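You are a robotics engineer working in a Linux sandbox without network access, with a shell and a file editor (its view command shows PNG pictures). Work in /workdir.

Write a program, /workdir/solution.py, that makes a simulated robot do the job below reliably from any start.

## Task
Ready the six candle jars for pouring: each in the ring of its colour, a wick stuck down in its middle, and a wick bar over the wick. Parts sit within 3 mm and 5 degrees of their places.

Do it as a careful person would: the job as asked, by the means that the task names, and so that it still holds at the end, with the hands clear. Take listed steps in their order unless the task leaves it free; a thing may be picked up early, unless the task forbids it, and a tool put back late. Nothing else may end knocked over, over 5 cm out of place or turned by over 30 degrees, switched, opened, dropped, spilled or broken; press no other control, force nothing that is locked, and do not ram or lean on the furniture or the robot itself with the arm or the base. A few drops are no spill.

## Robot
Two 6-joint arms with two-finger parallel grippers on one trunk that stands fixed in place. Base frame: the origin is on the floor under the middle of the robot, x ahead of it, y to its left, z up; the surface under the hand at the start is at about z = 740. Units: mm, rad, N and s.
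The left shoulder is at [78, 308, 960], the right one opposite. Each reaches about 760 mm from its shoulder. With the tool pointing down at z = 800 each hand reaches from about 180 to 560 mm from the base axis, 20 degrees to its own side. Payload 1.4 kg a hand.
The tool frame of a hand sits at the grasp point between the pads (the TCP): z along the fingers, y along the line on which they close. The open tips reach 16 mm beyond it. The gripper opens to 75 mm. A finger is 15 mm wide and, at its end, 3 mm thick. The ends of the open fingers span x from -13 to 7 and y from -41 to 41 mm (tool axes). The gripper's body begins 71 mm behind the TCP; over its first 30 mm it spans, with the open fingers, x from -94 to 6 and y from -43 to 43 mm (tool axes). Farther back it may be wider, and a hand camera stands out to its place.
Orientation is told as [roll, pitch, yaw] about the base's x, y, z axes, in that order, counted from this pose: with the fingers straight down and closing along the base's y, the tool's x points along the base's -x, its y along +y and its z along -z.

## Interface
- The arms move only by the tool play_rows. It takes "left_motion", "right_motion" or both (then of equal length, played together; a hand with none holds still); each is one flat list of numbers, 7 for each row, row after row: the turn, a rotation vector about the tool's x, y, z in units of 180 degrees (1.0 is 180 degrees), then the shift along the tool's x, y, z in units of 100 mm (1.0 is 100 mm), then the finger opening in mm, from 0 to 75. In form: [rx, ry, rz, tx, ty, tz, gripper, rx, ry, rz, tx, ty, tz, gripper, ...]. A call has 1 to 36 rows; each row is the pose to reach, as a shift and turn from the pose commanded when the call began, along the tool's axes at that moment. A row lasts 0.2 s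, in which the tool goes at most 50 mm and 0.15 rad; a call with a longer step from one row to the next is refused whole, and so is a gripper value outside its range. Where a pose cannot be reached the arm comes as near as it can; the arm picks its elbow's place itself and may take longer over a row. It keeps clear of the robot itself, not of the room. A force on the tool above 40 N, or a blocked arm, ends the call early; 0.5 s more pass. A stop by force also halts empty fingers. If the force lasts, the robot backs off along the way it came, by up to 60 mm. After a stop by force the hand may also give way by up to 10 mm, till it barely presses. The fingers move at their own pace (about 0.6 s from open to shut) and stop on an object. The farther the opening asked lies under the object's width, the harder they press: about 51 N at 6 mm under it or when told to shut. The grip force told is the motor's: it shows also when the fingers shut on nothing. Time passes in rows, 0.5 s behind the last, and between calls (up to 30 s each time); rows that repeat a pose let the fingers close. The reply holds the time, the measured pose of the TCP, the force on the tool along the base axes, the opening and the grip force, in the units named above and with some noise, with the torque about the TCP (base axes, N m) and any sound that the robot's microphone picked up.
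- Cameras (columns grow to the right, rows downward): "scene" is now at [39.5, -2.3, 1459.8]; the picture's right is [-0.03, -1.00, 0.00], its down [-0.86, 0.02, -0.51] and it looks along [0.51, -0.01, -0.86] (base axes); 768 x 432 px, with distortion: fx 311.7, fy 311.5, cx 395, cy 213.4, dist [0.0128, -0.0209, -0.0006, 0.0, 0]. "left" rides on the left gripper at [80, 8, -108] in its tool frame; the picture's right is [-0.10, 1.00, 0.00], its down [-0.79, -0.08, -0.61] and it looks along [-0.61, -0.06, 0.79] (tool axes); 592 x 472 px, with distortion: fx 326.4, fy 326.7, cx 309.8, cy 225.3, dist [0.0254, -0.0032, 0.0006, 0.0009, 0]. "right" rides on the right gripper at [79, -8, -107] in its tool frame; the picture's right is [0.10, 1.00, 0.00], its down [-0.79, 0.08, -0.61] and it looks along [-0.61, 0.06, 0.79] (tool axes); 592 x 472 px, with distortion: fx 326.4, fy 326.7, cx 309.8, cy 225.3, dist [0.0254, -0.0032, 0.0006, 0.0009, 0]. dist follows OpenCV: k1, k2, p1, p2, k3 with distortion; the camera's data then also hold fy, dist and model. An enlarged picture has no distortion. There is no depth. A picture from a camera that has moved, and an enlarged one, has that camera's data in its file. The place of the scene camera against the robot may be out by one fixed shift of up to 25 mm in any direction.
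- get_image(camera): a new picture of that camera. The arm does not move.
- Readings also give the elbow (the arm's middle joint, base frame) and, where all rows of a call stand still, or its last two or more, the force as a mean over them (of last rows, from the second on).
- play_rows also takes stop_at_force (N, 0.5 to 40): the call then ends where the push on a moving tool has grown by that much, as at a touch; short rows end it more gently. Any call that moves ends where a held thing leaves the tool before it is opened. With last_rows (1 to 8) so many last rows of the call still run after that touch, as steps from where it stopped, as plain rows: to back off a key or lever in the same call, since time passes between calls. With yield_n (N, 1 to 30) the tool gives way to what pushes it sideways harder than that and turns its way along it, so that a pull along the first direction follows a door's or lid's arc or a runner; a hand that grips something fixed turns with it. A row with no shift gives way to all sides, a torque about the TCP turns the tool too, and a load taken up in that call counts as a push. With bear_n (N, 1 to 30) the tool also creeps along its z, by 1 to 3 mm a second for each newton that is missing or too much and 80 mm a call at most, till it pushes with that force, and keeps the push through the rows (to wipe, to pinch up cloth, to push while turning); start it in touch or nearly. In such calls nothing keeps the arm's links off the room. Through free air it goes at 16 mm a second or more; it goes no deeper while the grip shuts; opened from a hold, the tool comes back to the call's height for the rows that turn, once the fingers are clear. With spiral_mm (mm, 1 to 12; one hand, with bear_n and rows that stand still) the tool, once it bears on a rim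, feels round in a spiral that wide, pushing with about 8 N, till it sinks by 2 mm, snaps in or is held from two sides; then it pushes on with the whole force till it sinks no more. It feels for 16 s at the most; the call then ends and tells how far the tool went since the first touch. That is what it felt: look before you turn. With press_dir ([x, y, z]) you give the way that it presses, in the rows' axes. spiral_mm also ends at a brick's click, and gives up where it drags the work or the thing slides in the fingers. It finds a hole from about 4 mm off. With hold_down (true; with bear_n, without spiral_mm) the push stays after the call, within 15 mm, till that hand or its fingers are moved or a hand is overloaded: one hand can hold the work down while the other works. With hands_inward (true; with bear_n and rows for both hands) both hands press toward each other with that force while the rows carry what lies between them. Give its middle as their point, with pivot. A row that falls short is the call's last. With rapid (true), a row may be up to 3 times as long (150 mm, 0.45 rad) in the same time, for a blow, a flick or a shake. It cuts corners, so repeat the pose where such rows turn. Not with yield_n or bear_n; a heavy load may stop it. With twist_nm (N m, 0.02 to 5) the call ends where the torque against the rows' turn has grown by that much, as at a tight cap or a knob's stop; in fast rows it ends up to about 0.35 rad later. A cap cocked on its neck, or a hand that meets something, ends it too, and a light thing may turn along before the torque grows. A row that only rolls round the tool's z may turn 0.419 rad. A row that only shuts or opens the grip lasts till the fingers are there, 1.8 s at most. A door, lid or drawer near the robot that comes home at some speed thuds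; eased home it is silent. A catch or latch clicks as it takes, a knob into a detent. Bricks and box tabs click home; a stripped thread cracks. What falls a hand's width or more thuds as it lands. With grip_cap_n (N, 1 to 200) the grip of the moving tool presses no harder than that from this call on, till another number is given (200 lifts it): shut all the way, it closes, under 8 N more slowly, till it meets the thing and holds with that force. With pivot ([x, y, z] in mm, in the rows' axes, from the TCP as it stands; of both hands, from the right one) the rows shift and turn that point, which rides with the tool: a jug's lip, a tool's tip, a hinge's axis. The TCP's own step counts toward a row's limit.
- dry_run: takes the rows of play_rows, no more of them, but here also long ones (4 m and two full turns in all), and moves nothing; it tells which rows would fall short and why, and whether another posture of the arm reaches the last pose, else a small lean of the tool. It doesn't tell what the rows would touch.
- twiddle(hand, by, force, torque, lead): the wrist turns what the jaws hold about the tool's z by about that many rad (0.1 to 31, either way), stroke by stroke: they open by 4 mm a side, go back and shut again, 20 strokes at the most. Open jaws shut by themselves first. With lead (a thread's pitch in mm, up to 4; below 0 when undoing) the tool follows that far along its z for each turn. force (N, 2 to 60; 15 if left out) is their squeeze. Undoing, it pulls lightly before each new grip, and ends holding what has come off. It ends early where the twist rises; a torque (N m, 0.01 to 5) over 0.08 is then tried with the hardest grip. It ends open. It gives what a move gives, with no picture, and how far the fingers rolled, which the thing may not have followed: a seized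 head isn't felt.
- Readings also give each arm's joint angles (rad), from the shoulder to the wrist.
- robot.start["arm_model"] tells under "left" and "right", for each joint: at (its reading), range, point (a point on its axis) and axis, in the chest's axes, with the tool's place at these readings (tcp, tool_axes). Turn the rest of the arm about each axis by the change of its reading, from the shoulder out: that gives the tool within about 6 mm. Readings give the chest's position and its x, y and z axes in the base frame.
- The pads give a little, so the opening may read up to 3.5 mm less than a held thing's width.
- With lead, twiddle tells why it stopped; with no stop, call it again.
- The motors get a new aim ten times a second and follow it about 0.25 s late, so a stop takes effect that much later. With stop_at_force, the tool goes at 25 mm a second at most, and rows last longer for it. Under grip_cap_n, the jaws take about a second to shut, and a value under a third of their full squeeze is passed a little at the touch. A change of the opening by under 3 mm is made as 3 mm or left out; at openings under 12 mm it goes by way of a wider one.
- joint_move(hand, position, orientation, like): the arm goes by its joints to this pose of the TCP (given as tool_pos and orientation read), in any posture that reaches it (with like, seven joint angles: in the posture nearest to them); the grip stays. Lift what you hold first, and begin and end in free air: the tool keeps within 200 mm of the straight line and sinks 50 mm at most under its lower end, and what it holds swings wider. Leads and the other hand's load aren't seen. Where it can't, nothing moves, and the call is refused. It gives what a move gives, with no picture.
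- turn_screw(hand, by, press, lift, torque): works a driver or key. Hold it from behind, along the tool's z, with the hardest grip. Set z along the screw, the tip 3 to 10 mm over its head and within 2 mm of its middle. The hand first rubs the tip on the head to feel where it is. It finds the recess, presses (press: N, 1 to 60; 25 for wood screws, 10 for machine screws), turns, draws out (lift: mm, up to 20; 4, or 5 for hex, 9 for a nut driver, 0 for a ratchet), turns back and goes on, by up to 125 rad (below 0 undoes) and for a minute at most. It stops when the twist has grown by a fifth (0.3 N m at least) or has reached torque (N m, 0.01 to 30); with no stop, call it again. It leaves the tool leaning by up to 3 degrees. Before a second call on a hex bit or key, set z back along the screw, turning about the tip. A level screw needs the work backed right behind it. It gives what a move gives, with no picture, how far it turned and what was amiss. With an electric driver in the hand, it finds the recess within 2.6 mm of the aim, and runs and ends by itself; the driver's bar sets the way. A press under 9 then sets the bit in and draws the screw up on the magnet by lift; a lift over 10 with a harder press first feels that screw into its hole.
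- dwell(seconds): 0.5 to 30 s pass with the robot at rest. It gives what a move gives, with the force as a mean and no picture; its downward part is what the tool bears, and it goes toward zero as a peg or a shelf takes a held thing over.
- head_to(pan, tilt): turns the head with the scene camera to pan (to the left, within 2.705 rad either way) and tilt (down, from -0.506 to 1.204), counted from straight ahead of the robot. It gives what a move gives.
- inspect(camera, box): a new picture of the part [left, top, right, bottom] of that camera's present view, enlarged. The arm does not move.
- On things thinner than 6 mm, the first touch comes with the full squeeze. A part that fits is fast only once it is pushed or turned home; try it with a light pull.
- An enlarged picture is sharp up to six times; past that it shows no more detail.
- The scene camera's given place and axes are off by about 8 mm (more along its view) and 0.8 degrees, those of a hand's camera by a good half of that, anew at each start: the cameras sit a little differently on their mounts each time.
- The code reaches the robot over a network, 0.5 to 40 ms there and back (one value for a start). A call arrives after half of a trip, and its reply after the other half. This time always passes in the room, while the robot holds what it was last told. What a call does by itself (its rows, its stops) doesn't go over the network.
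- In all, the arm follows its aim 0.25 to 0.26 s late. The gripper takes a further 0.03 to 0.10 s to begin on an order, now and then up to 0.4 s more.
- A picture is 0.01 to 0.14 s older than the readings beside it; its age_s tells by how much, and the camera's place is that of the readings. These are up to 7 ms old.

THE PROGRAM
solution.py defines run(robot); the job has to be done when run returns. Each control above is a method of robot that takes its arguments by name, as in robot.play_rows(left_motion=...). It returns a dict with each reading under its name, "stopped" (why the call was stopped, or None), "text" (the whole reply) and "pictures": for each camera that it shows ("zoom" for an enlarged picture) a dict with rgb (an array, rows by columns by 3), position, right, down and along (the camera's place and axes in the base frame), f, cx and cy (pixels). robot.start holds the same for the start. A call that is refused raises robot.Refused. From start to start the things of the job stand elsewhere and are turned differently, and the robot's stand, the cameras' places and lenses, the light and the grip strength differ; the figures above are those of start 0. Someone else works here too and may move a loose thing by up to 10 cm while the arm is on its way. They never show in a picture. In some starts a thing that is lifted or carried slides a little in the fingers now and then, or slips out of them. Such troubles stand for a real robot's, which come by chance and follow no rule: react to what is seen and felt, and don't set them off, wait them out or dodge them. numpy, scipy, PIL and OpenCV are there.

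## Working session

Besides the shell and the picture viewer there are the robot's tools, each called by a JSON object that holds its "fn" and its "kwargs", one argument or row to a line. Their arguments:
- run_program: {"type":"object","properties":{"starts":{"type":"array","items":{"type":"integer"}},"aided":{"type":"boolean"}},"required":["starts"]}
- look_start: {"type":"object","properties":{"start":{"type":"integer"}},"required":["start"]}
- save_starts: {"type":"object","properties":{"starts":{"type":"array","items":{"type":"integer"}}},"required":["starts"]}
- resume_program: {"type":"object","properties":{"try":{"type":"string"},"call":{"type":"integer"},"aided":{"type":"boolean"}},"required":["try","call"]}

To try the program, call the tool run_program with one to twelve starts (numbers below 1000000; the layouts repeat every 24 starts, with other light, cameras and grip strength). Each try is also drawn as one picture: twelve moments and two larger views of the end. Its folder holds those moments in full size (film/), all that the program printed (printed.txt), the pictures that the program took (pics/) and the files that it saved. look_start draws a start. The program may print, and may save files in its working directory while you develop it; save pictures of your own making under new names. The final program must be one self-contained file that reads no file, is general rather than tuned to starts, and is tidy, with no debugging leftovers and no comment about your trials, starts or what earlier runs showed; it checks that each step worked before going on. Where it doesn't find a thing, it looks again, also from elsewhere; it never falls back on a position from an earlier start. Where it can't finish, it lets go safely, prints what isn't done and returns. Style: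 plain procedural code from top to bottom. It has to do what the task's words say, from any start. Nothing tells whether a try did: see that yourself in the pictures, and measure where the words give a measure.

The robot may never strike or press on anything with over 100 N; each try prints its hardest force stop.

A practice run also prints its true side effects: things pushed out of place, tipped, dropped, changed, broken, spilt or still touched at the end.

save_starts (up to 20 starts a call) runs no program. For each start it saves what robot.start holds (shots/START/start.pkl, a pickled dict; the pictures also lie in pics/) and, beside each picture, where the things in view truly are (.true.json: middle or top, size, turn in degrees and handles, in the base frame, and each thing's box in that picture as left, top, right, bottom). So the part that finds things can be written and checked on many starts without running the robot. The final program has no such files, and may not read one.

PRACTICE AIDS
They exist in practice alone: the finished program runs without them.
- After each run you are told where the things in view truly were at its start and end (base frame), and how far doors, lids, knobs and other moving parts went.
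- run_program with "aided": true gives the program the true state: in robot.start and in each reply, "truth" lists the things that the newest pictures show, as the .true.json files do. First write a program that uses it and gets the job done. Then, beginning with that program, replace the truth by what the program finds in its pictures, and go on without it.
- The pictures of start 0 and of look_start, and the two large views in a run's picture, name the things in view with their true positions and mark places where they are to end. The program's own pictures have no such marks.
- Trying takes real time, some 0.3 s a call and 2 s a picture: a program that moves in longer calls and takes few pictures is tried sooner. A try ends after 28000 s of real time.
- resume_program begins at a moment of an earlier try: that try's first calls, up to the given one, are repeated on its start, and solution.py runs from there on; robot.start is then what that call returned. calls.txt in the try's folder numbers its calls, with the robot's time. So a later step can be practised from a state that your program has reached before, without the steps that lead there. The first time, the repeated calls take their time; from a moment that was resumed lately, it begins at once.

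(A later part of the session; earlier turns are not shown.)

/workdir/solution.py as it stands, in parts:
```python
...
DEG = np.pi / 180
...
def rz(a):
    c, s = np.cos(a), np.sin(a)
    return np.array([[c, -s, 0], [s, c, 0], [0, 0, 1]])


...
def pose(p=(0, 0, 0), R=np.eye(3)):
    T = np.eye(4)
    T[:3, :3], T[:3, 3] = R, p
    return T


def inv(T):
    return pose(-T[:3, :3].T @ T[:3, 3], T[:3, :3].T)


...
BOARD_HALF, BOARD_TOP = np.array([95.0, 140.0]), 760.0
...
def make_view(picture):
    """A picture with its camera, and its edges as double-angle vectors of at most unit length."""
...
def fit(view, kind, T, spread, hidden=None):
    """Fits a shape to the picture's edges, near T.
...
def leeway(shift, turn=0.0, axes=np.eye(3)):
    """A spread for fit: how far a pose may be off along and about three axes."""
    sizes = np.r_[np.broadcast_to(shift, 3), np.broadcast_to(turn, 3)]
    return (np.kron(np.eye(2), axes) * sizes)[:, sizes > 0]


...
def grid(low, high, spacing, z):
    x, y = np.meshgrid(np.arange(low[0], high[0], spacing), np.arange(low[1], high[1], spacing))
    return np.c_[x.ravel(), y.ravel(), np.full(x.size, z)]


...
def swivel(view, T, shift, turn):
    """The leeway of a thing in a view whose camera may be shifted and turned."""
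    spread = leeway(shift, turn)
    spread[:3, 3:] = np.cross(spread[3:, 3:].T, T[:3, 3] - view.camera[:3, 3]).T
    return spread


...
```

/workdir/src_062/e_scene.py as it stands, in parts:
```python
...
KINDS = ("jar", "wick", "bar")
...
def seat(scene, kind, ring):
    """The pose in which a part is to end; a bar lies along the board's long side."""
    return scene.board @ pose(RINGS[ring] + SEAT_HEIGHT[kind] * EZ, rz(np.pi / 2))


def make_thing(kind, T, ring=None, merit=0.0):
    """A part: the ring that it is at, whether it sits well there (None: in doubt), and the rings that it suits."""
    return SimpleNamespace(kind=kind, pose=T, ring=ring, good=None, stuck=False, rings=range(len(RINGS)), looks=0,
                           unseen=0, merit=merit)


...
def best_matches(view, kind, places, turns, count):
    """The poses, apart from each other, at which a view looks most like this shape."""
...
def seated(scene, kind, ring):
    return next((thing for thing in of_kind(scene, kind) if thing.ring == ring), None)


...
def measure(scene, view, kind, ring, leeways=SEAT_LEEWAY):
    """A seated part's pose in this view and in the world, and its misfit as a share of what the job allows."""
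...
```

```bash
cd /workdir && sed -n 55,67p src/e_scene.py && sed -n 104,112p src/e_scene.py && sed -n 272,305p src/e_scene.py && cat > m062c.py <<'E'
import glob, json, sys, numpy as np
from PIL import Image
from types import SimpleNamespace
import solution as S
from solution import *
C={163:(520,-10),164:(520,-110.3),165:(520,-10),166:(520,40),167:(520,-10),168:(520,-110.3),169:(520,-10),170:(520,90),171:(520,-10),172:(570,-60.3),173:(520,40),174:(570,-60.3)}
def load(p):
    d=json.load(open(p[:-3]+'json')); d['rgb']=np.asarray(Image.open(p).convert('RGB')); return make_view(d)
def one(s):
    d='runs/062_start%d'%s
    ps=sorted(glob.glob(d+'/pics/*zoom.png'), key=lambda p:int(p.split('/')[-1].split('_')[0]))
    first=load(ps[0]); board=pose([*C[s],BOARD_TOP])
    rough=best_matches(first,'board',grid((C[s][0]-40,C[s][1]-40),(C[s][0]+40,C[s][1]+40),1.0,BOARD_TOP),[rz(0)],1)[0]
    rough=fit(first,'board',rough,leeway((4,4,10),(0,0,2*DEG))).pose
    seen=fit(first,'board',rough,swivel(first,rough,5.0,0.7*DEG))
    err=inv(first.given)@board@inv(seen.pose)@first.given
    v=load(ps[-3]); v.camera=v.given@err
    scene=SimpleNamespace(board=board,things=[])
    for k in KINDS:
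        for r in range(6): scene.things.append(make_thing(k,seat(scene,k,r),r))
    out='%d support %.2f\n'%(s,seen.support)
    for r in range(6):
        row=[]
        for k in KINDS:
            m=measure(scene,v,k,r)
            if m is None: row.append('%s ?'%k); continue
            if k=='jar': seated(scene,k,r).pose=m.pose
            o=(m.pose-seat(scene,k,r))[:2,3]; j=(m.pose-seated(scene,'jar',r).pose)[:2,3]
            row.append('%s (%4.1f %4.1f) ring %.1f jar %.1f'%(k,*o,np.linalg.norm(o),np.linalg.norm(j)))
        out+='  %s '%(seat(scene,'jar',r)[:2,3].round())+' | '.join(row)+'\n'
    return out
from multiprocessing import Pool
with Pool(4) as P:
    for o in P.map(one,range(163,175)): print(o,end='')
E
timeout 200 python3 m062c.py
```

```text
def grounded(scene, places):
    """These places, set down on what lies under them."""
    tops = np.where(plan_distances(floors(scene), places) == 0, np.array(floors(scene))[:, -1:], TABLE)
    return np.c_[places[:, :2], tops.max(0)]


def scene_view(scene, picture):
    view = make_view(picture)
    view.camera = view.given @ scene.camera_error
    log_view(view, ("scene", pack(picture), view.camera))  # DEV
    return view


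        if seen.support > 0.7:
            scene.camera_error = inv(close.given) @ scene.board @ inv(seen.pose) @ close.given
            view.camera, close.camera = view.given @ scene.camera_error, close.given @ scene.camera_error
            table = apply(scene.board, grid((-280, -400), (200, 400), 10.0, TABLE - BOARD_TOP))
            scene.grey = np.median(colours_at(view, table), axis=0)
            band = circle((RING_OUTER + POCKET_RADIUS) / 2, 0, 24)
            scene.ring_tints = np.array([tint_at(scene, close, apply(scene.board, band + ring)) for ring in RINGS])
            return
    raise Trouble("the board was not found")
    return [thing for thing in scene.things if thing.kind == kind]


def seated(scene, kind, ring):
    return next((thing for thing in of_kind(scene, kind) if thing.ring == ring), None)


def stack(scene, ring):
    """The parts that are at a ring, from the lowest up."""
    return list(filter(None, (seated(scene, kind, ring) for kind in KINDS)))


def perched_bar(view, level, hidden, otherwise):
    """The pose of a bar with one end of its boss on the jar's rim, if that fits the view better than a level one."""
    fits = [fit(view, "bar", level @ pose(abs(end) * BOSS_HEIGHT / 2 * EZ, ry(end * PERCH)),
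                leeway((2, 2, 0.2), (0, 0, 3 * DEG)), hidden) for end in (0, -1, 1)]
    best = max(fits, key=lambda seen: seen.support)
    note("perch", view, *[seen.support for seen in fits])  # DEV
    return best.pose if best.support > fits[0].support + 0.025 else otherwise


def see_seated(scene, view, kind, ring, T, leeways=SEAT_LEEWAY):
    """The pose, near T, in which a view shows a part at its ring, or None.

    The leeway is told along the line of sight, across it and upward: a view hardly shows how far away a wick is.
    """
    shape, bar = kind, seated(scene, "bar", ring)
    hidden = in_front(view, scene.things, T)
    if kind == "jar":
        hidden |= covering(view, [bar] if bar else []) | pocket_edge(view, T)
    elif kind == "wick" and (bar or leeways is SEAT_LEEWAY):
        shape = "wick end"
    elif kind == "wick":
        hidden |= jar_wall(view, shifted(T, -JAR_FLOOR * EZ))
163 support 0.99
  [566.  82.] jar (-0.1 -0.1) ring 0.2 jar 0.0 | wick (-0.0  0.1) ring 0.1 jar 0.2 | bar ( 0.5  0.2) ring 0.6 jar 0.7
  [566. -10.] jar (-0.6 -0.8) ring 1.0 jar 0.0 | wick ( 0.0  1.0) ring 1.0 jar 1.9 | bar (-0.4 -1.0) ring 1.0 jar 0.3
  [ 566. -102.] jar (-1.4 -0.4) ring 1.5 jar 0.0 | wick (-0.2 -0.9) ring 0.9 jar 1.3 | bar (-1.1 -0.3) ring 1.1 jar 0.3
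  [474.  82.] jar (-0.4  0.2) ring 0.5 jar 0.0 | wick ( 0.0 -0.3) ring 0.3 jar 0.7 | bar ( 0.2  0.8) ring 0.8 jar 0.8
  [474. -10.] jar (-0.4  0.1) ring 0.4 jar 0.0 | wick ( 0.1  1.9) ring 1.9 jar 1.9 | bar ( 0.1  0.2) ring 0.2 jar 0.4
  [ 474. -102.] jar (-0.4 -0.6) ring 0.7 jar 0.0 | wick (-0.0 -0.1) ring 0.1 jar 0.6 | bar ( 0.3 -0.7) ring 0.7 jar 0.7
164 support 1.00
  [566. -18.] jar (-0.5 -0.8) ring 0.9 jar 0.0 | wick (-0.0 -0.4) ring 0.4 jar 0.6 | bar (-1.3 -1.0) ring 1.6 jar 0.8
  [ 566. -110.] jar (-0.6  0.3) ring 0.7 jar 0.0 | wick (-0.1 -0.6) ring 0.6 jar 1.0 | bar (-0.1  0.0) ring 0.1 jar 0.6
  [ 566. -202.] jar (-0.5  0.3) ring 0.6 jar 0.0 | wick (-0.1 -0.4) ring 0.4 jar 0.8 | bar (-1.9 -0.1) ring 1.9 jar 1.4
  [474. -18.] jar (-0.5 -0.5) ring 0.7 jar 0.0 | wick ( 0.0  0.2) ring 0.2 jar 0.9 | bar (-1.2 -0.9) ring 1.5 jar 0.8
  [ 474. -110.] jar ( 0.1  0.2) ring 0.2 jar 0.0 | wick (-0.1 -0.4) ring 0.4 jar 0.6 | bar (-0.1 -0.3) ring 0.4 jar 0.5
  [ 474. -202.] jar (-0.5 -0.6) ring 0.7 jar 0.0 | wick ( 0.3  0.6) ring 0.7 jar 1.4 | bar (-1.3 -0.1) ring 1.3 jar 0.9
165 support 0.99
  [566.  82.] jar (-1.0  0.4) ring 1.1 jar 0.0 | wick (-0.2  1.3) ring 1.3 jar 1.2 | bar ( 0.0  0.6) ring 0.6 jar 1.0
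  [566. -10.] jar (-0.8  0.7) ring 1.0 jar 0.0 | wick (-0.0 -0.1) ring 0.1 jar 1.1 | bar (-0.6  1.1) ring 1.3 jar 0.5
  [ 566. -102.] jar (-0.9  0.1) ring 0.9 jar 0.0 | wick (-0.0 -0.2) ring 0.2 jar 0.9 | bar (-0.6  0.0) ring 0.6 jar 0.3
  [474.  82.] jar (-0.2 -0.2) ring 0.3 jar 0.0 | wick ( 0.2 -1.1) ring 1.1 jar 0.9 | bar (-0.8 -0.3) ring 0.9 jar 0.7
  [474. -10.] jar (-0.9 -0.1) ring 0.9 jar 0.0 | wick ( 0.0  0.0) ring 0.0 jar 0.9 | bar (-0.3  0.4) ring 0.5 jar 0.8
  [ 474. -102.] jar ( 0.1  0.7) ring 0.7 jar 0.0 | wick ( 0.1  0.4) ring 0.4 jar 0.3 | bar (-0.5  0.4) ring 0.7 jar 0.6
166 support 1.00
  [566. 132.] jar (-1.1 -0.0) ring 1.1 jar 0.0 | wick ( 0.2 -0.9) ring 0.9 jar 1.6 | bar ( 0.7  0.3) ring 0.7 jar 1.8
  [566.  40.] jar (-1.5 -0.2) ring 1.5 jar 0.0 | wick ( 0.0 -0.9) ring 0.9 jar 1.7 | bar (-1.1 -0.1) ring 1.1 jar 0.4
  [566. -52.] jar (-0.4  0.3) ring 0.5 jar 0.0 | wick (-0.0 -0.2) ring 0.2 jar 0.6 | bar ( 0.5  0.4) ring 0.6 jar 0.9
  [474. 132.] jar (-1.4 -0.3) ring 1.4 jar 0.0 | wick ( 0.3 -1.0) ring 1.1 jar 1.8 | bar (-0.7 -0.8) ring 1.1 jar 0.8
  [474.  40.] jar (-0.9 -0.2) ring 1.0 jar 0.0 | wick ( 0.0 -0.2) ring 0.2 jar 1.0 | bar (-1.1 -1.0) ring 1.5 jar 0.9
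  [474. -52.] jar (-0.8 -0.5) ring 0.9 jar 0.0 | wick (-0.0 -0.1) ring 0.1 jar 0.9 | bar (-0.5 -0.5) ring 0.7 jar 0.3
167 support 0.98
  [566.  82.] jar (-0.3  0.1) ring 0.4 jar 0.0 | wick (-0.0  0.1) ring 0.1 jar 0.3 | bar ( 0.9  0.1) ring 0.9 jar 1.3
  [566. -10.] jar (-1.2  0.4) ring 1.2 jar 0.0 | wick ( 0.0 -0.1) ring 0.1 jar 1.3 | bar (-0.9 -0.3) ring 0.9 jar 0.7
  [ 566. -102.] jar (-0.0  0.3) ring 0.3 jar 0.0 | wick ( 0.1  0.7) ring 0.7 jar 0.4 | bar ( 1.2 -0.4) ring 1.3 jar 1.4
  [474.  82.] jar (-0.1 -0.7) ring 0.7 jar 0.0 | wick ( 0.1 -0.4) ring 0.4 jar 0.3 | bar (-1.1 -1.1) ring 1.5 jar 1.0
  [474. -10.] jar (-1.7  0.3) ring 1.8 jar 0.0 | wick ( 0.0 -0.1) ring 0.1 jar 1.8 | bar (-1.1  0.6) ring 1.2 jar 0.7
  [ 474. -102.] jar (-0.3  0.7) ring 0.7 jar 0.0 | wick (-0.3 -1.7) ring 1.7 jar 2.4 | bar ( 0.1  0.1) ring 0.1 jar 0.8
168 support 0.92
  [566. -18.] jar (-0.5  0.2) ring 0.6 jar 0.0 | wick ( 0.0  0.9) ring 0.9 jar 0.8 | bar (-0.4  0.2) ring 0.5 jar 0.1
  [ 566. -110.] jar (-0.8  0.3) ring 0.9 jar 0.0 | wick (-0.2 -0.8) ring 0.8 jar 1.3 | bar (-1.5  0.2) ring 1.5 jar 0.7
  [ 566. -202.] jar (-1.2  0.2) ring 1.2 jar 0.0 | wick (-0.3 -0.8) ring 0.8 jar 1.3 | bar (-2.3  0.0) ring 2.3 jar 1.1
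  [474. -18.] jar ( 0.3 -0.2) ring 0.4 jar 0.0 | wick (-0.0 -0.6) ring 0.6 jar 0.5 | bar ( 0.5 -1.0) ring 1.2 jar 0.8
  [ 474. -110.] jar (-0.6  0.2) ring 0.6 jar 0.0 | wick ( 0.4  1.5) ring 1.6 jar 1.6 | bar ( 0.5  0.6) ring 0.8 jar 1.1
  [ 474. -202.] jar (-0.0  0.2) ring 0.3 jar 0.0 | wick ( 0.3  0.5) ring 0.6 jar 0.4 | bar (-0.1 -0.1) ring 0.1 jar 0.3
169 support 1.00
  [566.  82.] jar (-0.9  0.7) ring 1.1 jar 0.0 | wick (-0.1  0.6) ring 0.6 jar 0.8 | bar (-0.4  0.2) ring 0.5 jar 0.6
  [566. -10.] jar (-0.6  0.7) ring 0.9 jar 0.0 | wick ( 0.0  0.1) ring 0.1 jar 0.8 | bar (-1.2  0.7) ring 1.4 jar 0.6
  [ 566. -102.] jar (-0.6  0.2) ring 0.6 jar 0.0 | wick ( 0.0  0.0) ring 0.0 jar 0.6 | bar (-1.7  0.2) ring 1.7 jar 1.1
  [474.  82.] jar (-0.7 -0.4) ring 0.8 jar 0.0 | wick ( 0.1 -0.5) ring 0.5 jar 0.8 | bar ( 0.2 -0.6) ring 0.6 jar 0.9
  [474. -10.] jar (-0.7  0.3) ring 0.8 jar 0.0 | wick (-0.0 -0.3) ring 0.3 jar 0.9 | bar (-1.3 -0.1) ring 1.3 jar 0.7
  [ 474. -102.] jar (-0.3 -0.1) ring 0.3 jar 0.0 | wick ( 0.3  1.0) ring 1.0 jar 1.2 | bar (-2.0  0.1) ring 2.0 jar 1.7
170 support 1.00
  [566. 182.] jar (-0.5  0.0) ring 0.5 jar 0.0 | wick ( 0.6 -1.5) ring 1.7 jar 1.9 | bar ( 0.1  0.4) ring 0.4 jar 0.7
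  [566.  90.] jar (-1.2  0.8) ring 1.4 jar 0.0 | wick ( 0.1 -0.5) ring 0.5 jar 1.8 | bar (-1.1  1.2) ring 1.6 jar 0.5
  [566.  -2.] jar (-0.6 -0.2) ring 0.7 jar 0.0 | wick (-0.0  0.5) ring 0.5 jar 0.9 | bar (-0.9  0.4) ring 1.0 jar 0.6
  [474. 182.] jar ( 0.4 -0.4) ring 0.5 jar 0.0 | wick ( 0.6 -1.2) ring 1.3 jar 0.8 | bar ( 0.1 -0.6) ring 0.6 jar 0.4
  [474.  90.] jar (-0.3 -0.1) ring 0.3 jar 0.0 | wick ( 0.2 -0.9) ring 0.9 jar 0.9 | bar ( 0.8 -0.9) ring 1.2 jar 1.4
  [474.  -2.] jar (-0.5 -0.6) ring 0.8 jar 0.0 | wick ( 0.0 -0.9) ring 0.9 jar 0.6 | bar (-0.1 -1.3) ring 1.3 jar 0.9
171 support 0.99
  [566.  82.] jar (-1.1  0.1) ring 1.1 jar 0.0 | wick (-0.1  0.5) ring 0.5 jar 1.1 | bar (-0.8 -0.5) ring 0.9 jar 0.6
  [566. -10.] jar (-0.3  0.4) ring 0.5 jar 0.0 | wick ( 0.0  0.4) ring 0.4 jar 0.3 | bar ( 0.4  0.8) ring 0.9 jar 0.8
  [ 566. -102.] jar (-0.3  0.3) ring 0.4 jar 0.0 | wick ( 0.1  0.5) ring 0.5 jar 0.5 | bar ( 0.9  0.4) ring 0.9 jar 1.2
  [474.  82.] jar (-0.4 -0.9) ring 1.0 jar 0.0 | wick (-0.0  0.1) ring 0.1 jar 1.1 | bar (-0.8 -0.3) ring 0.9 jar 0.8
  [474. -10.] jar (-0.2 -0.1) ring 0.3 jar 0.0 | wick ( 0.0  1.2) ring 1.2 jar 1.3 | bar (-1.3  0.3) ring 1.3 jar 1.1
  [ 474. -102.] jar ( 0.2 -0.4) ring 0.4 jar 0.0 | wick (-0.2 -0.7) ring 0.7 jar 0.5 | bar ( 0.3  0.3) ring 0.5 jar 0.7
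172 support 0.99
  [616.  32.] jar (-0.0 -0.4) ring 0.4 jar 0.0 | wick (-0.0  0.8) ring 0.8 jar 1.2 | bar ( 0.7 -0.6) ring 0.9 jar 0.7
  [616. -60.] jar (-0.4 -0.2) ring 0.5 jar 0.0 | wick ( 0.1  0.7) ring 0.7 jar 1.0 | bar (-0.1 -0.9) ring 0.9 jar 0.7
  [ 616. -152.] jar (-1.3  0.3) ring 1.3 jar 0.0 | wick (-0.1 -0.5) ring 0.5 jar 1.4 | bar ( 0.0  0.1) ring 0.1 jar 1.3
  [524.  32.] jar (-0.9 -0.8) ring 1.2 jar 0.0 | wick ( 0.0 -0.9) ring 0.9 jar 0.9 | bar (-1.2 -0.6) ring 1.4 jar 0.4
  [524. -60.] jar (-1.0 -0.5) ring 1.2 jar 0.0 | wick (-0.0 -0.2) ring 0.2 jar 1.1 | bar ( 0.0 -1.2) ring 1.2 jar 1.3
  [ 524. -152.] jar ( 0.0  0.1) ring 0.1 jar 0.0 | wick (-0.5 -1.5) ring 1.6 jar 1.7 | bar ( 0.7  0.6) ring 0.9 jar 0.9
173 support 0.99
  [566. 132.] jar (-0.3 -0.4) ring 0.5 jar 0.0 | wick ( 0.2 -0.7) ring 0.7 jar 0.6 | bar ( 0.9 -1.0) ring 1.3 jar 1.3
  [566.  40.] jar (-0.4 -0.3) ring 0.5 jar 0.0 | wick (-0.1  1.2) ring 1.2 jar 1.5 | bar (-0.6 -0.2) ring 0.6 jar 0.2
  [566. -52.] jar (-1.1  0.7) ring 1.3 jar 0.0 | wick ( 0.0  0.2) ring 0.2 jar 1.2 | bar (-1.9  0.4) ring 1.9 jar 0.9
  [474. 132.] jar (-1.5  0.3) ring 1.6 jar 0.0 | wick ( 0.4 -1.2) ring 1.3 jar 2.4 | bar (-1.4  0.0) ring 1.4 jar 0.3
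  [474.  40.] jar (-0.2 -0.5) ring 0.6 jar 0.0 | wick (-0.0  0.3) ring 0.3 jar 0.9 | bar ( 1.2 -0.3) ring 1.2 jar 1.5
  [474. -52.] jar (-0.4 -0.5) ring 0.7 jar 0.0 | wick (-0.2 -1.3) ring 1.3 jar 0.8 | bar (-0.2 -1.4) ring 1.4 jar 0.9
174 support 1.00
  [616.  32.] jar (-0.6 -0.2) ring 0.7 jar 0.0 | wick ( 0.2 -1.5) ring 1.5 jar 1.5 | bar (-0.6 -0.6) ring 0.8 jar 0.4
  [616. -60.] jar (-0.4 -0.4) ring 0.6 jar 0.0 | wick (-0.0 -0.3) ring 0.3 jar 0.4 | bar (-1.6 -0.0) ring 1.6 jar 1.2
  [ 616. -152.] jar (-1.7 -0.5) ring 1.8 jar 0.0 | wick ( 0.1  0.4) ring 0.4 jar 2.0 | bar (-0.9 -0.3) ring 0.9 jar 0.9
  [524.  32.] jar (-1.2 -0.8) ring 1.4 jar 0.0 | wick ( 0.1 -1.0) ring 1.0 jar 1.4 | bar (-0.2 -0.9) ring 1.0 jar 1.0
  [524. -60.] jar (-1.4 -0.3) ring 1.4 jar 0.0 | wick ( 0.1  1.2) ring 1.2 jar 2.1 | bar (-1.1 -0.9) ring 1.4 jar 0.6
  [ 524. -152.] jar (-0.8 -0.7) ring 1.1 jar 0.0 | wick ( 0.1  0.4) ring 0.5 jar 1.5 | bar ( 0.3  0.1) ring 0.3 jar 1.4
```

```bash
cd /workdir && ls -lt --time-style=full-iso exp*.py | head -20 | awk '{print $7,$9,$5}'; grep -ln "tilt" exp*.py; cat build.py; ls -ld --time-style=full-iso runs/0[3-6]* | awk '{print $7,$9}' | sed 's/\.[0-9]* / /' | awk '{k=substr($2,6,3); if(k!=p){print}; p=k}'
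```

```text
18:34:56.274541124 exp31.py 1269
18:27:42.177372358 exp30.py 2073
13:50:11.490747823 exp29.py 7922
13:10:30.035386702 exp28.py 6784
13:10:30.015393623 exp28h.py 5145
11:08:51.231743113 exp27.py 6225
11:08:51.227743113 exp27h.py 1841
10:40:07.571820520 exp26.py 6131
10:19:32.743875975 exp25.py 3681
08:46:23.680126974 exp24.py 1890
07:16:55.559850216 exp23.py 4089
06:58:24.520417945 exp22a.py 3297
06:58:14.776456355 exp22.py 3322
06:39:53.372467846 exp21.py 1304
06:01:44.172570651 exp20.py 3759
05:57:24.768582301 exp19.py 4864
05:51:51.368597273 exp19h.py 507
05:26:34.100931569 exp18.py 3581
05:17:06.024437503 exp17.py 4669
05:17:06.019906782 exp17h.py 1168
exp1.py
exp10.py
exp13.py
exp14.py
exp15.py
exp16.py
exp16h.py
exp17.py
exp18.py
exp19.py
exp2.py
exp20.py
exp21.py
exp22.py
exp22a.py
exp23.py
exp25.py
exp26.py
exp27.py
exp27h.py
exp28.py
exp28h.py
exp29.py
exp30.py
exp5.py
exp8.py
exp9.py
import sys,glob,re
src=''.join(open(f).read() for f in sorted(glob.glob('/workdir/src/[a-z]_*.py')))
extra=sys.argv[1] if len(sys.argv)>1 else None
if extra=='final':
    src=''.join(l for l in src.splitlines(True) if not l.rstrip().endswith('# DEV')).rstrip()+'\n'
else:
    src+='\nLOG=[]\nimport pickle,time\nnp.set_printoptions(precision=2,suppress=True,linewidth=190)\n'+open('/workdir/devtools.py').read()+open('/workdir/'+(extra or 'devrun.py')).read()
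open('/workdir/solution.py','w').write(src); compile(src,'solution.py','exec'); print(len(src.splitlines()),'lines')
04:47:57 runs/030_start8
04:49:53 runs/031_start8
04:51:10 runs/032_start8
04:54:57 runs/033_start8
04:57:33 runs/034_start8
04:59:34 runs/035_start8
05:01:52 runs/036_start8
05:03:59 runs/037_start8
05:05:39 runs/038_start8
05:12:13 runs/039_start8
05:24:08 runs/040_start8
05:45:00 runs/041_start0
05:50:53 runs/042_start8
05:54:00 runs/043_start8
05:59:32 runs/044_start8
06:31:52 runs/045_start0
06:44:00 runs/046_start8
07:12:12 runs/047_start3
07:31:46 runs/048_start0
09:30:45 runs/049_start0
10:32:49 runs/050_start7
10:52:49 runs/051_start0
11:16:39 runs/052_start0
12:40:25 runs/053_start48
13:44:15 runs/054_start1
14:19:17 runs/055_start1
15:47:04 runs/056_start84
17:09:56 runs/057_start100
17:59:45 runs/058_start124
18:22:58 runs/059_start19
18:30:36 runs/060_start16
18:39:53 runs/061_start19
19:33:31 runs/062_start163
```

```bash
cd /workdir && sed -n 1,22p src/g_hands.py; sed -n 326,384p src/g_hands.py; grep -n "^def bear_down" -A28 src/d_arm.py;  grep -n "^def relax" -A32 src/d_arm.py
```

```text
# ---------------------------------------------------------------- picking up and setting down
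# While a part is held, arm.hold is its pose in the tool's axes. The pads centre what they hold, so
# held parts show by how much the fingers lie beside where the calibration has them: arm.aside.

WEIGHT = {"jar": 1.0, "wick": 0.0, "bar": 0.1}
GRIP_RANGE = {"jar": (51.0, 61.0), "wick": (0.8, 6.0), "bar": (12.5, 20.0)}
MISFIT_ACCEPTED = {"jar": 0.9, "wick": 0.65, "bar": 0.65}


def travel(scene, arm, goal, load=None):
    """Takes the hand, with the thing that it holds, to a posture in free air."""
    points = apply(arm.hold, part_skin(load.kind)) if load else np.zeros((0, 3))
    follow(arm, [[q] for q in route(arm, goal, obstacles(scene, load), points)])


def park(scene, arm):
    if np.abs(arm.q - parked(arm)).max() > 0.1:
        travel(scene, arm, parked(arm))
        synchronise(arm)


def slide(arm, tool, pace=0.5, free=True):


# ---------------------------------------------------------------- sticking a wick down
# The glue takes only under a firm, straight push, and a nudge at the wick's end can undo it.

FIRM_PRESS, PRESS_TRIES = 15.0, 3
MOST_PRESSES = 3  # rounds of pressing, after which a wick that does not sit well is taken out again
DRIFT_ALLOWED = np.array([2.5, 1.2])  # of the pressing fingertips: along their heading and across it
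WELL_CENTRED = 1.5


def reach_for_wick(scene, wick, stance):
    """Brings the open fingertips evenly round a seated wick's end, and gives what was seen of the wick."""
    arm, point = stance.arm, PINCH + [0, stance.arm.aside, 0]
    stance.tool = pinch_pose(wick.pose, stance.tool[:3, :3])
    slide(arm, shifted(stance.tool, 8 * EZ))
    seen = see_wick(scene, look(arm), wick.ring)
    end = apply(seen.shown, PINCH_HEIGHT * EZ)
    for attempt in range(6):
        aim(arm, point, end, 0.45, 0.2 * DEG)
        sink(arm, point, end[2], free=True)
        relax(arm, 3)
        tool = tool_pose(arm)
        miss = apply(tool, point) - end
        note("at wick", None, miss @ rz(heading(-stance.tool[:3, 0])), tool[2, 1] / DEG)  # DEV
        uneven = max(abs(miss @ tool[:3, 1]) / 0.45, abs(tool[2, 1]) / (0.2 * DEG))
        if miss[2] < 3.5 and uneven < 1 + 0.1 * attempt ** 2:
            return seen
    raise Trouble("the fingers do not get down to the wick")


def centre_wick(scene, wick, stance):
    """Lifts a seated wick a little and sets it down in the middle."""
    arm, seen = stance.arm, reach_for_wick(scene, wick, stance)
    grip(arm, "wick")
    arm.hold = inv(tool_pose(arm)) @ seen.shown
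    arm.hold[1, 3] += arm.aside - apply(arm.hold, PINCH_HEIGHT * EZ)[1]
    unstick(arm, wick)
    glide(arm, arm.hold[:3, 3], held_pose(arm)[:3, 3] + 6 * EZ)
    wick.pose = shifted(wick.pose, (seen.goal - seen.shown)[:3, 3] + stand_wick(arm, seen.goal[:3, 3]))
    note("CENTRED", None, wick.ring, (seen.shown - seen.goal)[:3, 3], held_pose(arm)[:3, 3] - seen.goal[:3, 3])  # DEV
    set_grip(arm, stance.opening)
    arm.hold = None


def pinch_place(scene, arm, ring):
    """Where the fingertips are against a jar, by the hand's camera."""
    view = look(arm)
    jar = see_seated(scene, view, "jar", ring, seated(scene, "jar", ring).pose, STEADY_LEEWAY)
    if jar is None:
        raise Trouble("the jar is not seen in its ring")
    return apply(view.tool, PINCH) - apply(jar, JAR_HEIGHT * EZ)


def press_once(scene, wick, stance):
    """Pinches a seated wick's end and presses it down; tells whether it was pressed hard and straight enough.

    The fingers open just as the push ends: joints that relax under a held wick would tilt it.
    """
215:def bear_down(arm, point, force):
216-    """Pushes down through a point, and gives the force that the joints allow. A stop makes later pushes gentler."""
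217-    here, most = forward(arm.hand, arm.q), MOST_LEAD * max(0.9, 1 - 0.04 * arm.stopped_pushes)
218-    for force in force * np.arange(1, 0.3, -0.01):
219-        pushing = push_command(arm, point, force)
220-        if np.all(np.linalg.norm(step_to(here, forward(arm.hand, pushing)).reshape(2, 3), axis=1) < most):
221-            break
222-    try:
223-        play(arm, list(np.linspace(arm.command, pushing, 7)[1:]) + [pushing] * 3)
224-    except Trouble:
225-        arm.stopped_pushes += 1
226-        raise
227-    return force
228-
229-
230-def relax(arm, rows):
231-    """Takes the commands back to where the joints are, so that none of them pushes."""
232-    play(arm, np.linspace(arm.command, arm.q + arm.bias, rows + 1)[1:], rapid=True)
233-
234-
235-def parked(arm):
236-    """The posture in which an arm is clear of the table and out of the scene camera's view."""
237-    return np.array([0.25 * SIDE[arm.hand], -0.38, 0.0, -0.15, 0, 0])
238-
239-
240-def camera_pose(arm, sighting, calibration):
241-    mount = sighting.mount @ nudged(pose(), calibration[15:])
242-    return true_pose(arm.hand, sighting.q, calibration, sighting.slack) @ mount
243-
230:def relax(arm, rows):
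231-    """Takes the commands back to where the joints are, so that none of them pushes."""
232-    play(arm, np.linspace(arm.command, arm.q + arm.bias, rows + 1)[1:], rapid=True)
233-
234-
235-def parked(arm):
236-    """The posture in which an arm is clear of the table and out of the scene camera's view."""
237-    return np.array([0.25 * SIDE[arm.hand], -0.38, 0.0, -0.15, 0, 0])
238-
239-
240-def camera_pose(arm, sighting, calibration):
241-    mount = sighting.mount @ nudged(pose(), calibration[15:])
242-    return true_pose(arm.hand, sighting.q, calibration, sighting.slack) @ mount
243-
244-
245-def look(arm):
246-    """A view from the hand's camera, taken once the arm has settled, with the hand itself masked."""
247-    take_readings(arm, arm.robot.dwell(seconds=0.5 if elbow_bend(arm.q) > 30 * DEG else 3.0))
248-    reply = arm.robot.get_image(camera=arm.hand)
249-    picture = reply["pictures"][arm.hand]
250-    view = make_view(picture)
251-    view.sighting = SimpleNamespace(q=arm.q, slack=arm.slack, mount=inv(forward(arm.hand, arm.q)) @ view.given)
252-    view.camera, view.tool = camera_pose(arm, view.sighting, arm.calibration), tool_pose(arm)
253-    view.masked = cover(view, [apply(view.tool, piece) for piece in hand_pieces(arm.hand, arm.width)[:3]])
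254-    log_view(view, ("look", arm.hand, pack(picture), vars(view.sighting).copy(), view.camera, view.tool, arm.width, reply.get('truth')))  # DEV
255-    return view
256-
257-
258-def calibrate(arm, board):
259-    """Fits the arm's calibration to all its sightings of the board, and gives each one's misfit."""
260-    def residuals(x):
261-        calibration = USUAL_CALIBRATION + x * CALIBRATION_SCATTER
262-        seen = [s.weight @ step_to(board, camera_pose(arm, s, calibration) @ s.board) for s in arm.sightings]
```

```bash
cd /workdir; cat exp29.py; echo ------; cat exp28h.py; echo -----; cat devtools.py
```

```text
def parkall(scene):
    for arm in scene.arms: park(scene, arm)
def truth_near(truth, at, r=60):
    d = {}
    for t in sorted(truth or [], key=lambda t: -np.linalg.norm(np.array(t['centre']) - at)):
        if np.linalg.norm(np.array(t['centre']) - at) < r: d[t['name'][-4:].strip()] = t
    return d
def peek(scene, near):
    pixels = project(scene.overview, block((45, 45), -20, 100) + near)
    box = [int(v) for v in (*pixels.min(0), *pixels.max(0))]
    d = truth_near(scene.robot.inspect(camera="scene", box=box).get("truth"), near + 45 * EZ, 55)
    return np.subtract(d['wick']['centre'], d['jar']['centre']) * [1, 1, 0] if 'jar' in d and 'wick' in d else None
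def bond_stance(scene, ring):
    jar, bar = seated(scene, 'jar', ring), seated(scene, 'bar', ring)
    if not bar: return cheapest(all_stances(scene, 'jar', jar.pose, 'place', jar).values())
    found = []; columns = obstacles(scene, jar, bar); above = apply(bar.pose, part_skin('bar'))
    for arm, tilt, yaw in product(scene.arms, TILTS, range(-100, 101, 10)):
        part = pose(jar.pose[:3, 3], rz(yaw * DEG)); tool = part @ pose([0, 0, GRIP_HEIGHT['jar']], tool_axes(0, tilt))
        if within_limits(joints_for(arm, tool), 0.1):
            cost = stance_cost(arm, tool, 45.0, (68.0, THICKNESS['jar']), columns)
            if cost < np.inf:
                gap = min(clearance(columns_of('bar', bar.pose), apply(tool, hand_skin(arm.hand, w)[0])) for w in (68.0, THICKNESS['jar']))
                if gap > 2.0: found.append(SimpleNamespace(arm=arm, hold=None, part=part, tool=tool, lift=45.0, opening=68.0, cost=cost + 40 / gap))
    return cheapest(found)
VARIANT='E'; MOST_LEAD=0.29
plain_see_load=see_load
def see_load(arm,kind,inside=None):
    try: return plain_see_load(arm,kind,inside)
    except Trouble:
        if kind!='jar' or not holds(arm,kind): raise
        view=look(arm); view.masked |= cover(view, [apply(view.tool @ arm.hold, piece) for piece in PIECES[kind]]); return view

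def press_once(scene, wick, stance):
    arm = stance.arm; H = rz(heading(-stance.tool[:3, 0]))
    reach_for_wick(scene, wick, stance)
    start = pinch_place(scene, arm, wick.ring); q0 = arm.q.copy()
    grip(arm, "wick")
    q1, f0, roll, rest = arm.q.copy(), arm.force.copy(), tool_pose(arm)[2, 1] / DEG, arm.command.copy()
    foot = PINCH - PINCH_HEIGHT * tool_pose(arm)[2, :3]
    force = bear_down(arm, foot, 15.0)
    drift, felt = (pinch_place(scene, arm, wick.ring) - start), arm.force.copy(); q2 = arm.q.copy()
    back, q3, held, f1 = drift, arm.q.copy(), apply(tool_pose(arm), PINCH), arm.force.copy()
    if VARIANT == 'E':
        arm.grip = stance.opening; relax(arm, 1)
    else:
        peak = arm.command + lead_for(arm, arm.q, foot, force - 18.0); rest = arm.q + arm.bias
        ease = [rest] if abs((peak - rest)[1:4].sum()) < 0.43 else [(peak + rest) / 2, rest]
        cmds = [(arm.command + peak) / 2, peak, peak] + ease; start_, rows = inv(forward(arm.hand, arm.command)), []
        for k, q in enumerate(cmds):
            T = start_ @ forward(arm.hand, q); rows += [*(rotvec(T[:3, :3]) / np.pi), *(T[:3, 3] / 100), 0.0 if k < 3 else stance.opening]
        arm.grip = stance.opening
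        try: reply = arm.robot.play_rows(rapid=True, **{arm.hand + "_motion": [float(v) for v in rows]})
        except arm.robot.Refused as r: raise Trouble(str(r))
        arm.command = rest; take_readings(arm, reply)
        LOG.append(("play", arm.hand, reply["time_s"], arm.command.copy(), arm.q.copy(), arm.force, arm.width, reply["stopped"], {k:v for k,v in reply.items() if k in ("text","truth")}))
        if reply["stopped"]:
            note('STOP', None, reply['stopped']); synchronise(arm); set_grip(arm, stance.opening)
    wick.pose = shifted(wick.pose, drift * [1, 1, 0])
    note("PRESSED", None, wick.ring, dict(var=VARIANT, force=force, f0=f0 @ H, felt=felt[2], ff=felt @ H, f1=f1 @ H, drift=drift @ H, back=back @ H, roll=roll, h=start[2] - 26, rel=(apply(tool_pose(arm), PINCH) - held) @ H, tilt=np.arccos(-stance.tool[2, 2]) / DEG, bend=elbow_bend(q0) / DEG, grip=(q1 - q0) * 1e3, dq=(q2 - q1) * 1e3, dq2=(q3 - q2) * 1e3, dq3=(arm.q - q3) * 1e3, q=q0, hand=arm.hand, yaw=heading(-stance.tool[:3, 0]) / DEG))
    return felt[2] > 0.6 * force and np.linalg.norm((drift @ H)[:2] / DRIFT_ALLOWED) < 1
def check_wick(scene, arm, wick):
    wick.good = True
def seat_one(scene,kind,ring):
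    for _ in range(4):
        if is_done(scene,kind,ring) or (kind!='jar' and seated(scene,kind,ring)): return
        parkall(scene)
        if not seated(scene,kind,ring): survey(scene)
        things = [t for t in of_kind(scene, kind) if not t.good]
        if kind=='wick':
            w0=[t['centre'] for t in scene.robot.start['truth'] if 'tabbed' in t['name']][0]; things=sorted(things,key=lambda t: np.linalg.norm(t.pose[:2,3]-w0[:2]))[:3]
        if seated(scene,kind,ring): things=[seated(scene,kind,ring)]
        make_move(scene, move_to(scene, kind, ring, things, [ways_to_take(scene, t) for t in things]))
def offsets(at):
    d = truth_near([e for e in LOG if e[0] == 'look'][-1][7], at, 75)
    return {k: np.r_[np.subtract(d[k]['centre'], d['jar']['centre']), d[k]['tilt'], d[k]['yaw']] for k in ('wick', 'bar') if k in d and 'jar' in d}
def quick_test(scene, ring):
    jar, wick, bar = (seated(scene, k, ring) for k in KINDS); at = jar.pose[:3, 3].copy()
    stance = bond_stance(scene, ring); arm = stance.arm
    for other in scene.arms:
        if other is not arm: park(scene, other)
    take(scene, jar, stance); a = offsets(at + 45 * EZ)
    scene.things = [t for t in scene.things if t is not wick and t is not bar]
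    slide(arm, shifted(tool_pose(arm), 30 * EZ), 0.25, False)
    slide(arm, shifted(tool_pose(arm), 70 * EZ + (np.linalg.norm((shoulder(arm.hand) - at)[:2]) - 480) * unit((shoulder(arm.hand) - at) * [1, 1, 0])), 0.7)
    T = tool_pose(arm)
    options = [nudged(T, np.r_[0, 0, 0, s * 46 * DEG, 0, 0]) for s in (1, -1)]
    T2 = min(options, key=lambda X: strain(joints_for(arm, X)) + 1e3 * (not within_limits(joints_for(arm, X), 0.05)))
    slide(arm, T2, 0.6); slide(arm, T, 0.6)
    scene.tries['jar', ring] = 4
    try: place(scene, jar, stance, ring, False)
    except Trouble as t:
        note('SETBACK', None, str(t))
        if arm.hold is not None: raise
    c = offsets(at + 45 * EZ); jar.good = True
    stuck = bool(np.linalg.norm((a['wick'] - c['wick'])[:2]) < 3.1) if 'wick' in a and 'wick' in c else None
    note('RESULT', None, ring, stuck, a, c, wick.stuck)
    scene.things += [wick, bar]
    if 'wick' in c: wick.pose = pose(jar.pose[:3, 3] + JAR_FLOOR * EZ + c['wick'][:3] * [1, 1, 0])
    wick.looks, wick.good, wick.stuck = 0, False, False
    return stuck
def run(robot):
    global VARIANT, PRESS_TRIES, WELL_CENTRED
    cv2.setNumThreads(1); PRESS_TRIES, WELL_CENTRED = 1, -1
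    scene = SimpleNamespace(robot=robot, arms=[make_arm(robot, hand) for hand in SIDE], things=[], cards=[], setbacks=[], misses=[], tries=Counter())
    set_up(scene); rng=np.random.default_rng(); ring=int(rng.choice([0,1,2,0,1,2,5])); out=''
    try:
        for kind in KINDS: seat_one(scene, kind, ring)
        wick = seated(scene, 'wick', ring)
        LOG.append(("things", pickle.dumps([scene.things, scene.board, scene.cards, scene.poster, [a.calibration for a in scene.arms]])))
        for VARIANT in 'EHHEEHHE':
            scene.setbacks = []; note('TRIAL', None, ring, VARIANT)
            for _ in range(2):
                try: press_wick(scene, wick); break
                except Trouble as t: note('SETBACK', None, str(t))
            else: out += ' %s-' % VARIANT; continue
            ok = wick.stuck
            out += ' %s%s%s' % (VARIANT, {True: '+', False: 'FAIL', None: '?'}[quick_test(scene, ring)], '' if ok else '!'); save_log()
    except Exception as e:
        import traceback; print(traceback.format_exc()[-300:])
    print(ring, out); save_log()
------
VARIANT='C'
def press_once(scene, wick, stance):
    arm = stance.arm; H = rz(heading(-stance.tool[:3, 0]))
    reach_for_wick(scene, wick, stance)
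    start = pinch_place(scene, arm, wick.ring); q0 = arm.q.copy()
    grip(arm, "wick")
    q1, f0, roll, rest = arm.q.copy(), arm.force.copy(), tool_pose(arm)[2, 1] / DEG, arm.command.copy()
    foot = PINCH - PINCH_HEIGHT * tool_pose(arm)[2, :3]
    force = bear_down(arm, foot, FIRM_PRESS)
    drift, felt = (pinch_place(scene, arm, wick.ring) - start), arm.force.copy(); q2 = arm.q.copy()
    if VARIANT == 'A': play(arm, list(np.linspace(arm.command, rest, 9)[1:]) + [rest] * 3)
    else: bear_down(arm, foot, 3.0 if VARIANT == 'D' else 6.0)
    back, q3, held, f1 = pinch_place(scene, arm, wick.ring) - start, arm.q.copy(), apply(tool_pose(arm), PINCH), arm.force.copy()
    arm.grip = stance.opening; plunge = np.zeros(3)
    if VARIANT == 'A': play(arm, [arm.command] * 2)
    elif VARIANT == 'B':
        play(arm, [arm.command] * 2 + [q3 + arm.bias], rapid=True)
    else: relax(arm, 1)
    wick.pose = shifted(wick.pose, drift * [1, 1, 0])
    note("PRESSED", None, wick.ring, dict(var=VARIANT, force=force, f0=f0 @ H, felt=felt[2], ff=felt @ H, f1=f1 @ H, drift=drift @ H, back=back @ H, roll=roll, h=start[2] - 26, rel=(apply(tool_pose(arm), PINCH) - held) @ H, tilt=np.arccos(-stance.tool[2, 2]) / DEG, bend=elbow_bend(q0) / DEG, grip=(q1 - q0) * 1e3, dq=(q2 - q1) * 1e3, dq2=(q3 - q2) * 1e3, dq3=(arm.q - q3) * 1e3, q=q0, hand=arm.hand, yaw=heading(-stance.tool[:3, 0]) / DEG))
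    return felt[2] > 0.6 * force and np.linalg.norm((drift @ H)[:2] / DRIFT_ALLOWED) < 1
def check_wick(scene, arm, wick):
    wick.good = True
def seat_one(scene,kind,ring):
    for _ in range(4):
        if is_done(scene,kind,ring) or (kind!='jar' and seated(scene,kind,ring)): return
        parkall(scene)
        if not seated(scene,kind,ring): survey(scene)
        things = [t for t in of_kind(scene, kind) if not t.good]
        if seated(scene,kind,ring): things=[seated(scene,kind,ring)]
        make_move(scene, move_to(scene, kind, ring, things, [ways_to_take(scene, t) for t in things]))
def offsets(at):
    d = truth_near([e for e in LOG if e[0] == 'look'][-1][7], at, 75)
    return {k: np.r_[np.subtract(d[k]['centre'], d['jar']['centre']), d[k]['tilt'], d[k]['yaw']] for k in ('wick', 'bar') if k in d and 'jar' in d}
def quick_test(scene, ring):
    jar, wick, bar = (seated(scene, k, ring) for k in KINDS); at = jar.pose[:3, 3].copy()
    stance = bond_stance(scene, ring); arm = stance.arm
    for other in scene.arms:
        if other is not arm: park(scene, other)
    take(scene, jar, stance); a = offsets(at + 45 * EZ)
    scene.things = [t for t in scene.things if t is not wick and t is not bar]
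    slide(arm, shifted(tool_pose(arm), 30 * EZ), 0.25, False)
    slide(arm, shifted(tool_pose(arm), 70 * EZ + (np.linalg.norm((shoulder(arm.hand) - at)[:2]) - 480) * unit((shoulder(arm.hand) - at) * [1, 1, 0])), 0.7)
    T = tool_pose(arm)
    options = [nudged(T, np.r_[0, 0, 0, s * 46 * DEG, 0, 0]) for s in (1, -1)]
    T2 = min(options, key=lambda X: strain(joints_for(arm, X)) + 1e3 * (not within_limits(joints_for(arm, X), 0.05)))
    slide(arm, T2, 0.6); slide(arm, T, 0.6)
    scene.tries['jar', ring] = 4
    try: place(scene, jar, stance, ring, False)
    except Trouble as t:
        note('SETBACK', None, str(t))
        if arm.hold is not None: raise
    c = offsets(at + 45 * EZ); jar.good = True
    stuck = bool(np.linalg.norm((a['wick'] - c['wick'])[:2]) < 3.1) if 'wick' in a and 'wick' in c else None
    note('RESULT', None, ring, stuck, a, c, wick.stuck)
    scene.things += [wick, bar]
    if 'wick' in c: wick.pose = pose(jar.pose[:3, 3] + JAR_FLOOR * EZ + c['wick'][:3] * [1, 1, 0])
    wick.looks, wick.good, wick.stuck = 0, False, False
    return stuck
def run(robot):
    global VARIANT, PRESS_TRIES, WELL_CENTRED
    cv2.setNumThreads(1); PRESS_TRIES, WELL_CENTRED = 2, -1
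    scene = SimpleNamespace(robot=robot, arms=[make_arm(robot, hand) for hand in SIDE], things=[], cards=[], setbacks=[], misses=[], tries=Counter())
    set_up(scene); rng=np.random.default_rng(int(abs(robot.start["left_tool_pos"][0]) * 10)); ring=int(rng.integers(3)); out=''
    try:
        for kind in KINDS: seat_one(scene, kind, ring)
        wick = seated(scene, 'wick', ring)
        LOG.append(("things", pickle.dumps([scene.things, scene.board, scene.cards, scene.poster, [a.calibration for a in scene.arms]])))
        for VARIANT in list(rng.permutation(list('ABCD'))) + list(rng.permutation(list('ABCD'))):
            scene.setbacks = []; note('TRIAL', None, ring, VARIANT)
            for _ in range(2):
                try: press_wick(scene, wick); break
                except Trouble as t: note('SETBACK', None, str(t))
            else: out += ' %s-' % VARIANT; continue
            ok = wick.stuck
            out += ' %s%s%s' % (VARIANT, {True: '+', False: 'FAIL', None: '?'}[quick_test(scene, ring)], '' if ok else '!'); save_log()
    except Exception as e:
        import traceback; print(traceback.format_exc()[-300:])
    print(ring, out); save_log()
-----
def brief(x):
    if isinstance(x, np.ndarray) and x.shape == (4, 4): return '%s/%.1f/%.1f' % (x[:3, 3].round(1), heading(x[:3, 0]) / DEG, lean(x) / DEG)
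    if isinstance(x, (float, np.floating)): return '%.2f' % x
    return str(x)
VIEWS = []
def pack(picture):
    p = dict(picture); p['rgb'] = cv2.imencode('.jpg', np.asarray(p['rgb']), [cv2.IMWRITE_JPEG_QUALITY, 96, cv2.IMWRITE_JPEG_SAMPLING_FACTOR, cv2.IMWRITE_JPEG_SAMPLING_FACTOR_444])[1]
    return p
def log_view(view, entry):
    view.number = len(VIEWS); VIEWS.append(0); LOG.append(entry)
NOTES_FILE = 'notes.txt'
def note(what, view, *values):
    number = getattr(view, 'number', None)
    LOG.append(('note', what, number, values))
    now = next((e[2] for e in reversed(LOG) if e[0] == 'play'), 0)
    print('%6.1f' % now, what, '#%d' % number if number is not None else '', *map(brief, values), file=open(NOTES_FILE, 'a'))
def save_log():
    pickle.dump(LOG, open('log.pkl', 'wb'))
SCENES = []
def wick_truth(wick):
    truth = [e for e in LOG if e[0] == 'look'][-1][7] or []; at = wick.pose[:3, 3] + 40 * EZ
    d = {t['name'][-4:].strip(): t for t in sorted(truth, key=lambda t: -np.linalg.norm(t['centre'] - at)) if np.linalg.norm(t['centre'] - at) < 55}
    return np.subtract(d['wick']['centre'], d['jar']['centre'])[:2] if 'jar' in d and 'wick' in d else None
```

```bash
cd /workdir && for d in runs/054_* runs/055_*; do echo "== $d"; grep -i "test\|loose\|stuck\|bond" $d/printed.txt | cut -c1-190 | head -9; done | head -90
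```

```text
== runs/054_start1
== runs/054_start19
== runs/054_start3
== runs/054_start48
== runs/054_start49
== runs/054_start5
== runs/054_start52
== runs/054_start53
== runs/054_start56
== runs/054_start57
== runs/054_start58
== runs/054_start7
== runs/055_start1
== runs/055_start19
== runs/055_start2
== runs/055_start3
== runs/055_start5
== runs/055_start56
== runs/055_start58
== runs/055_start60
== runs/055_start61
== runs/055_start62
```

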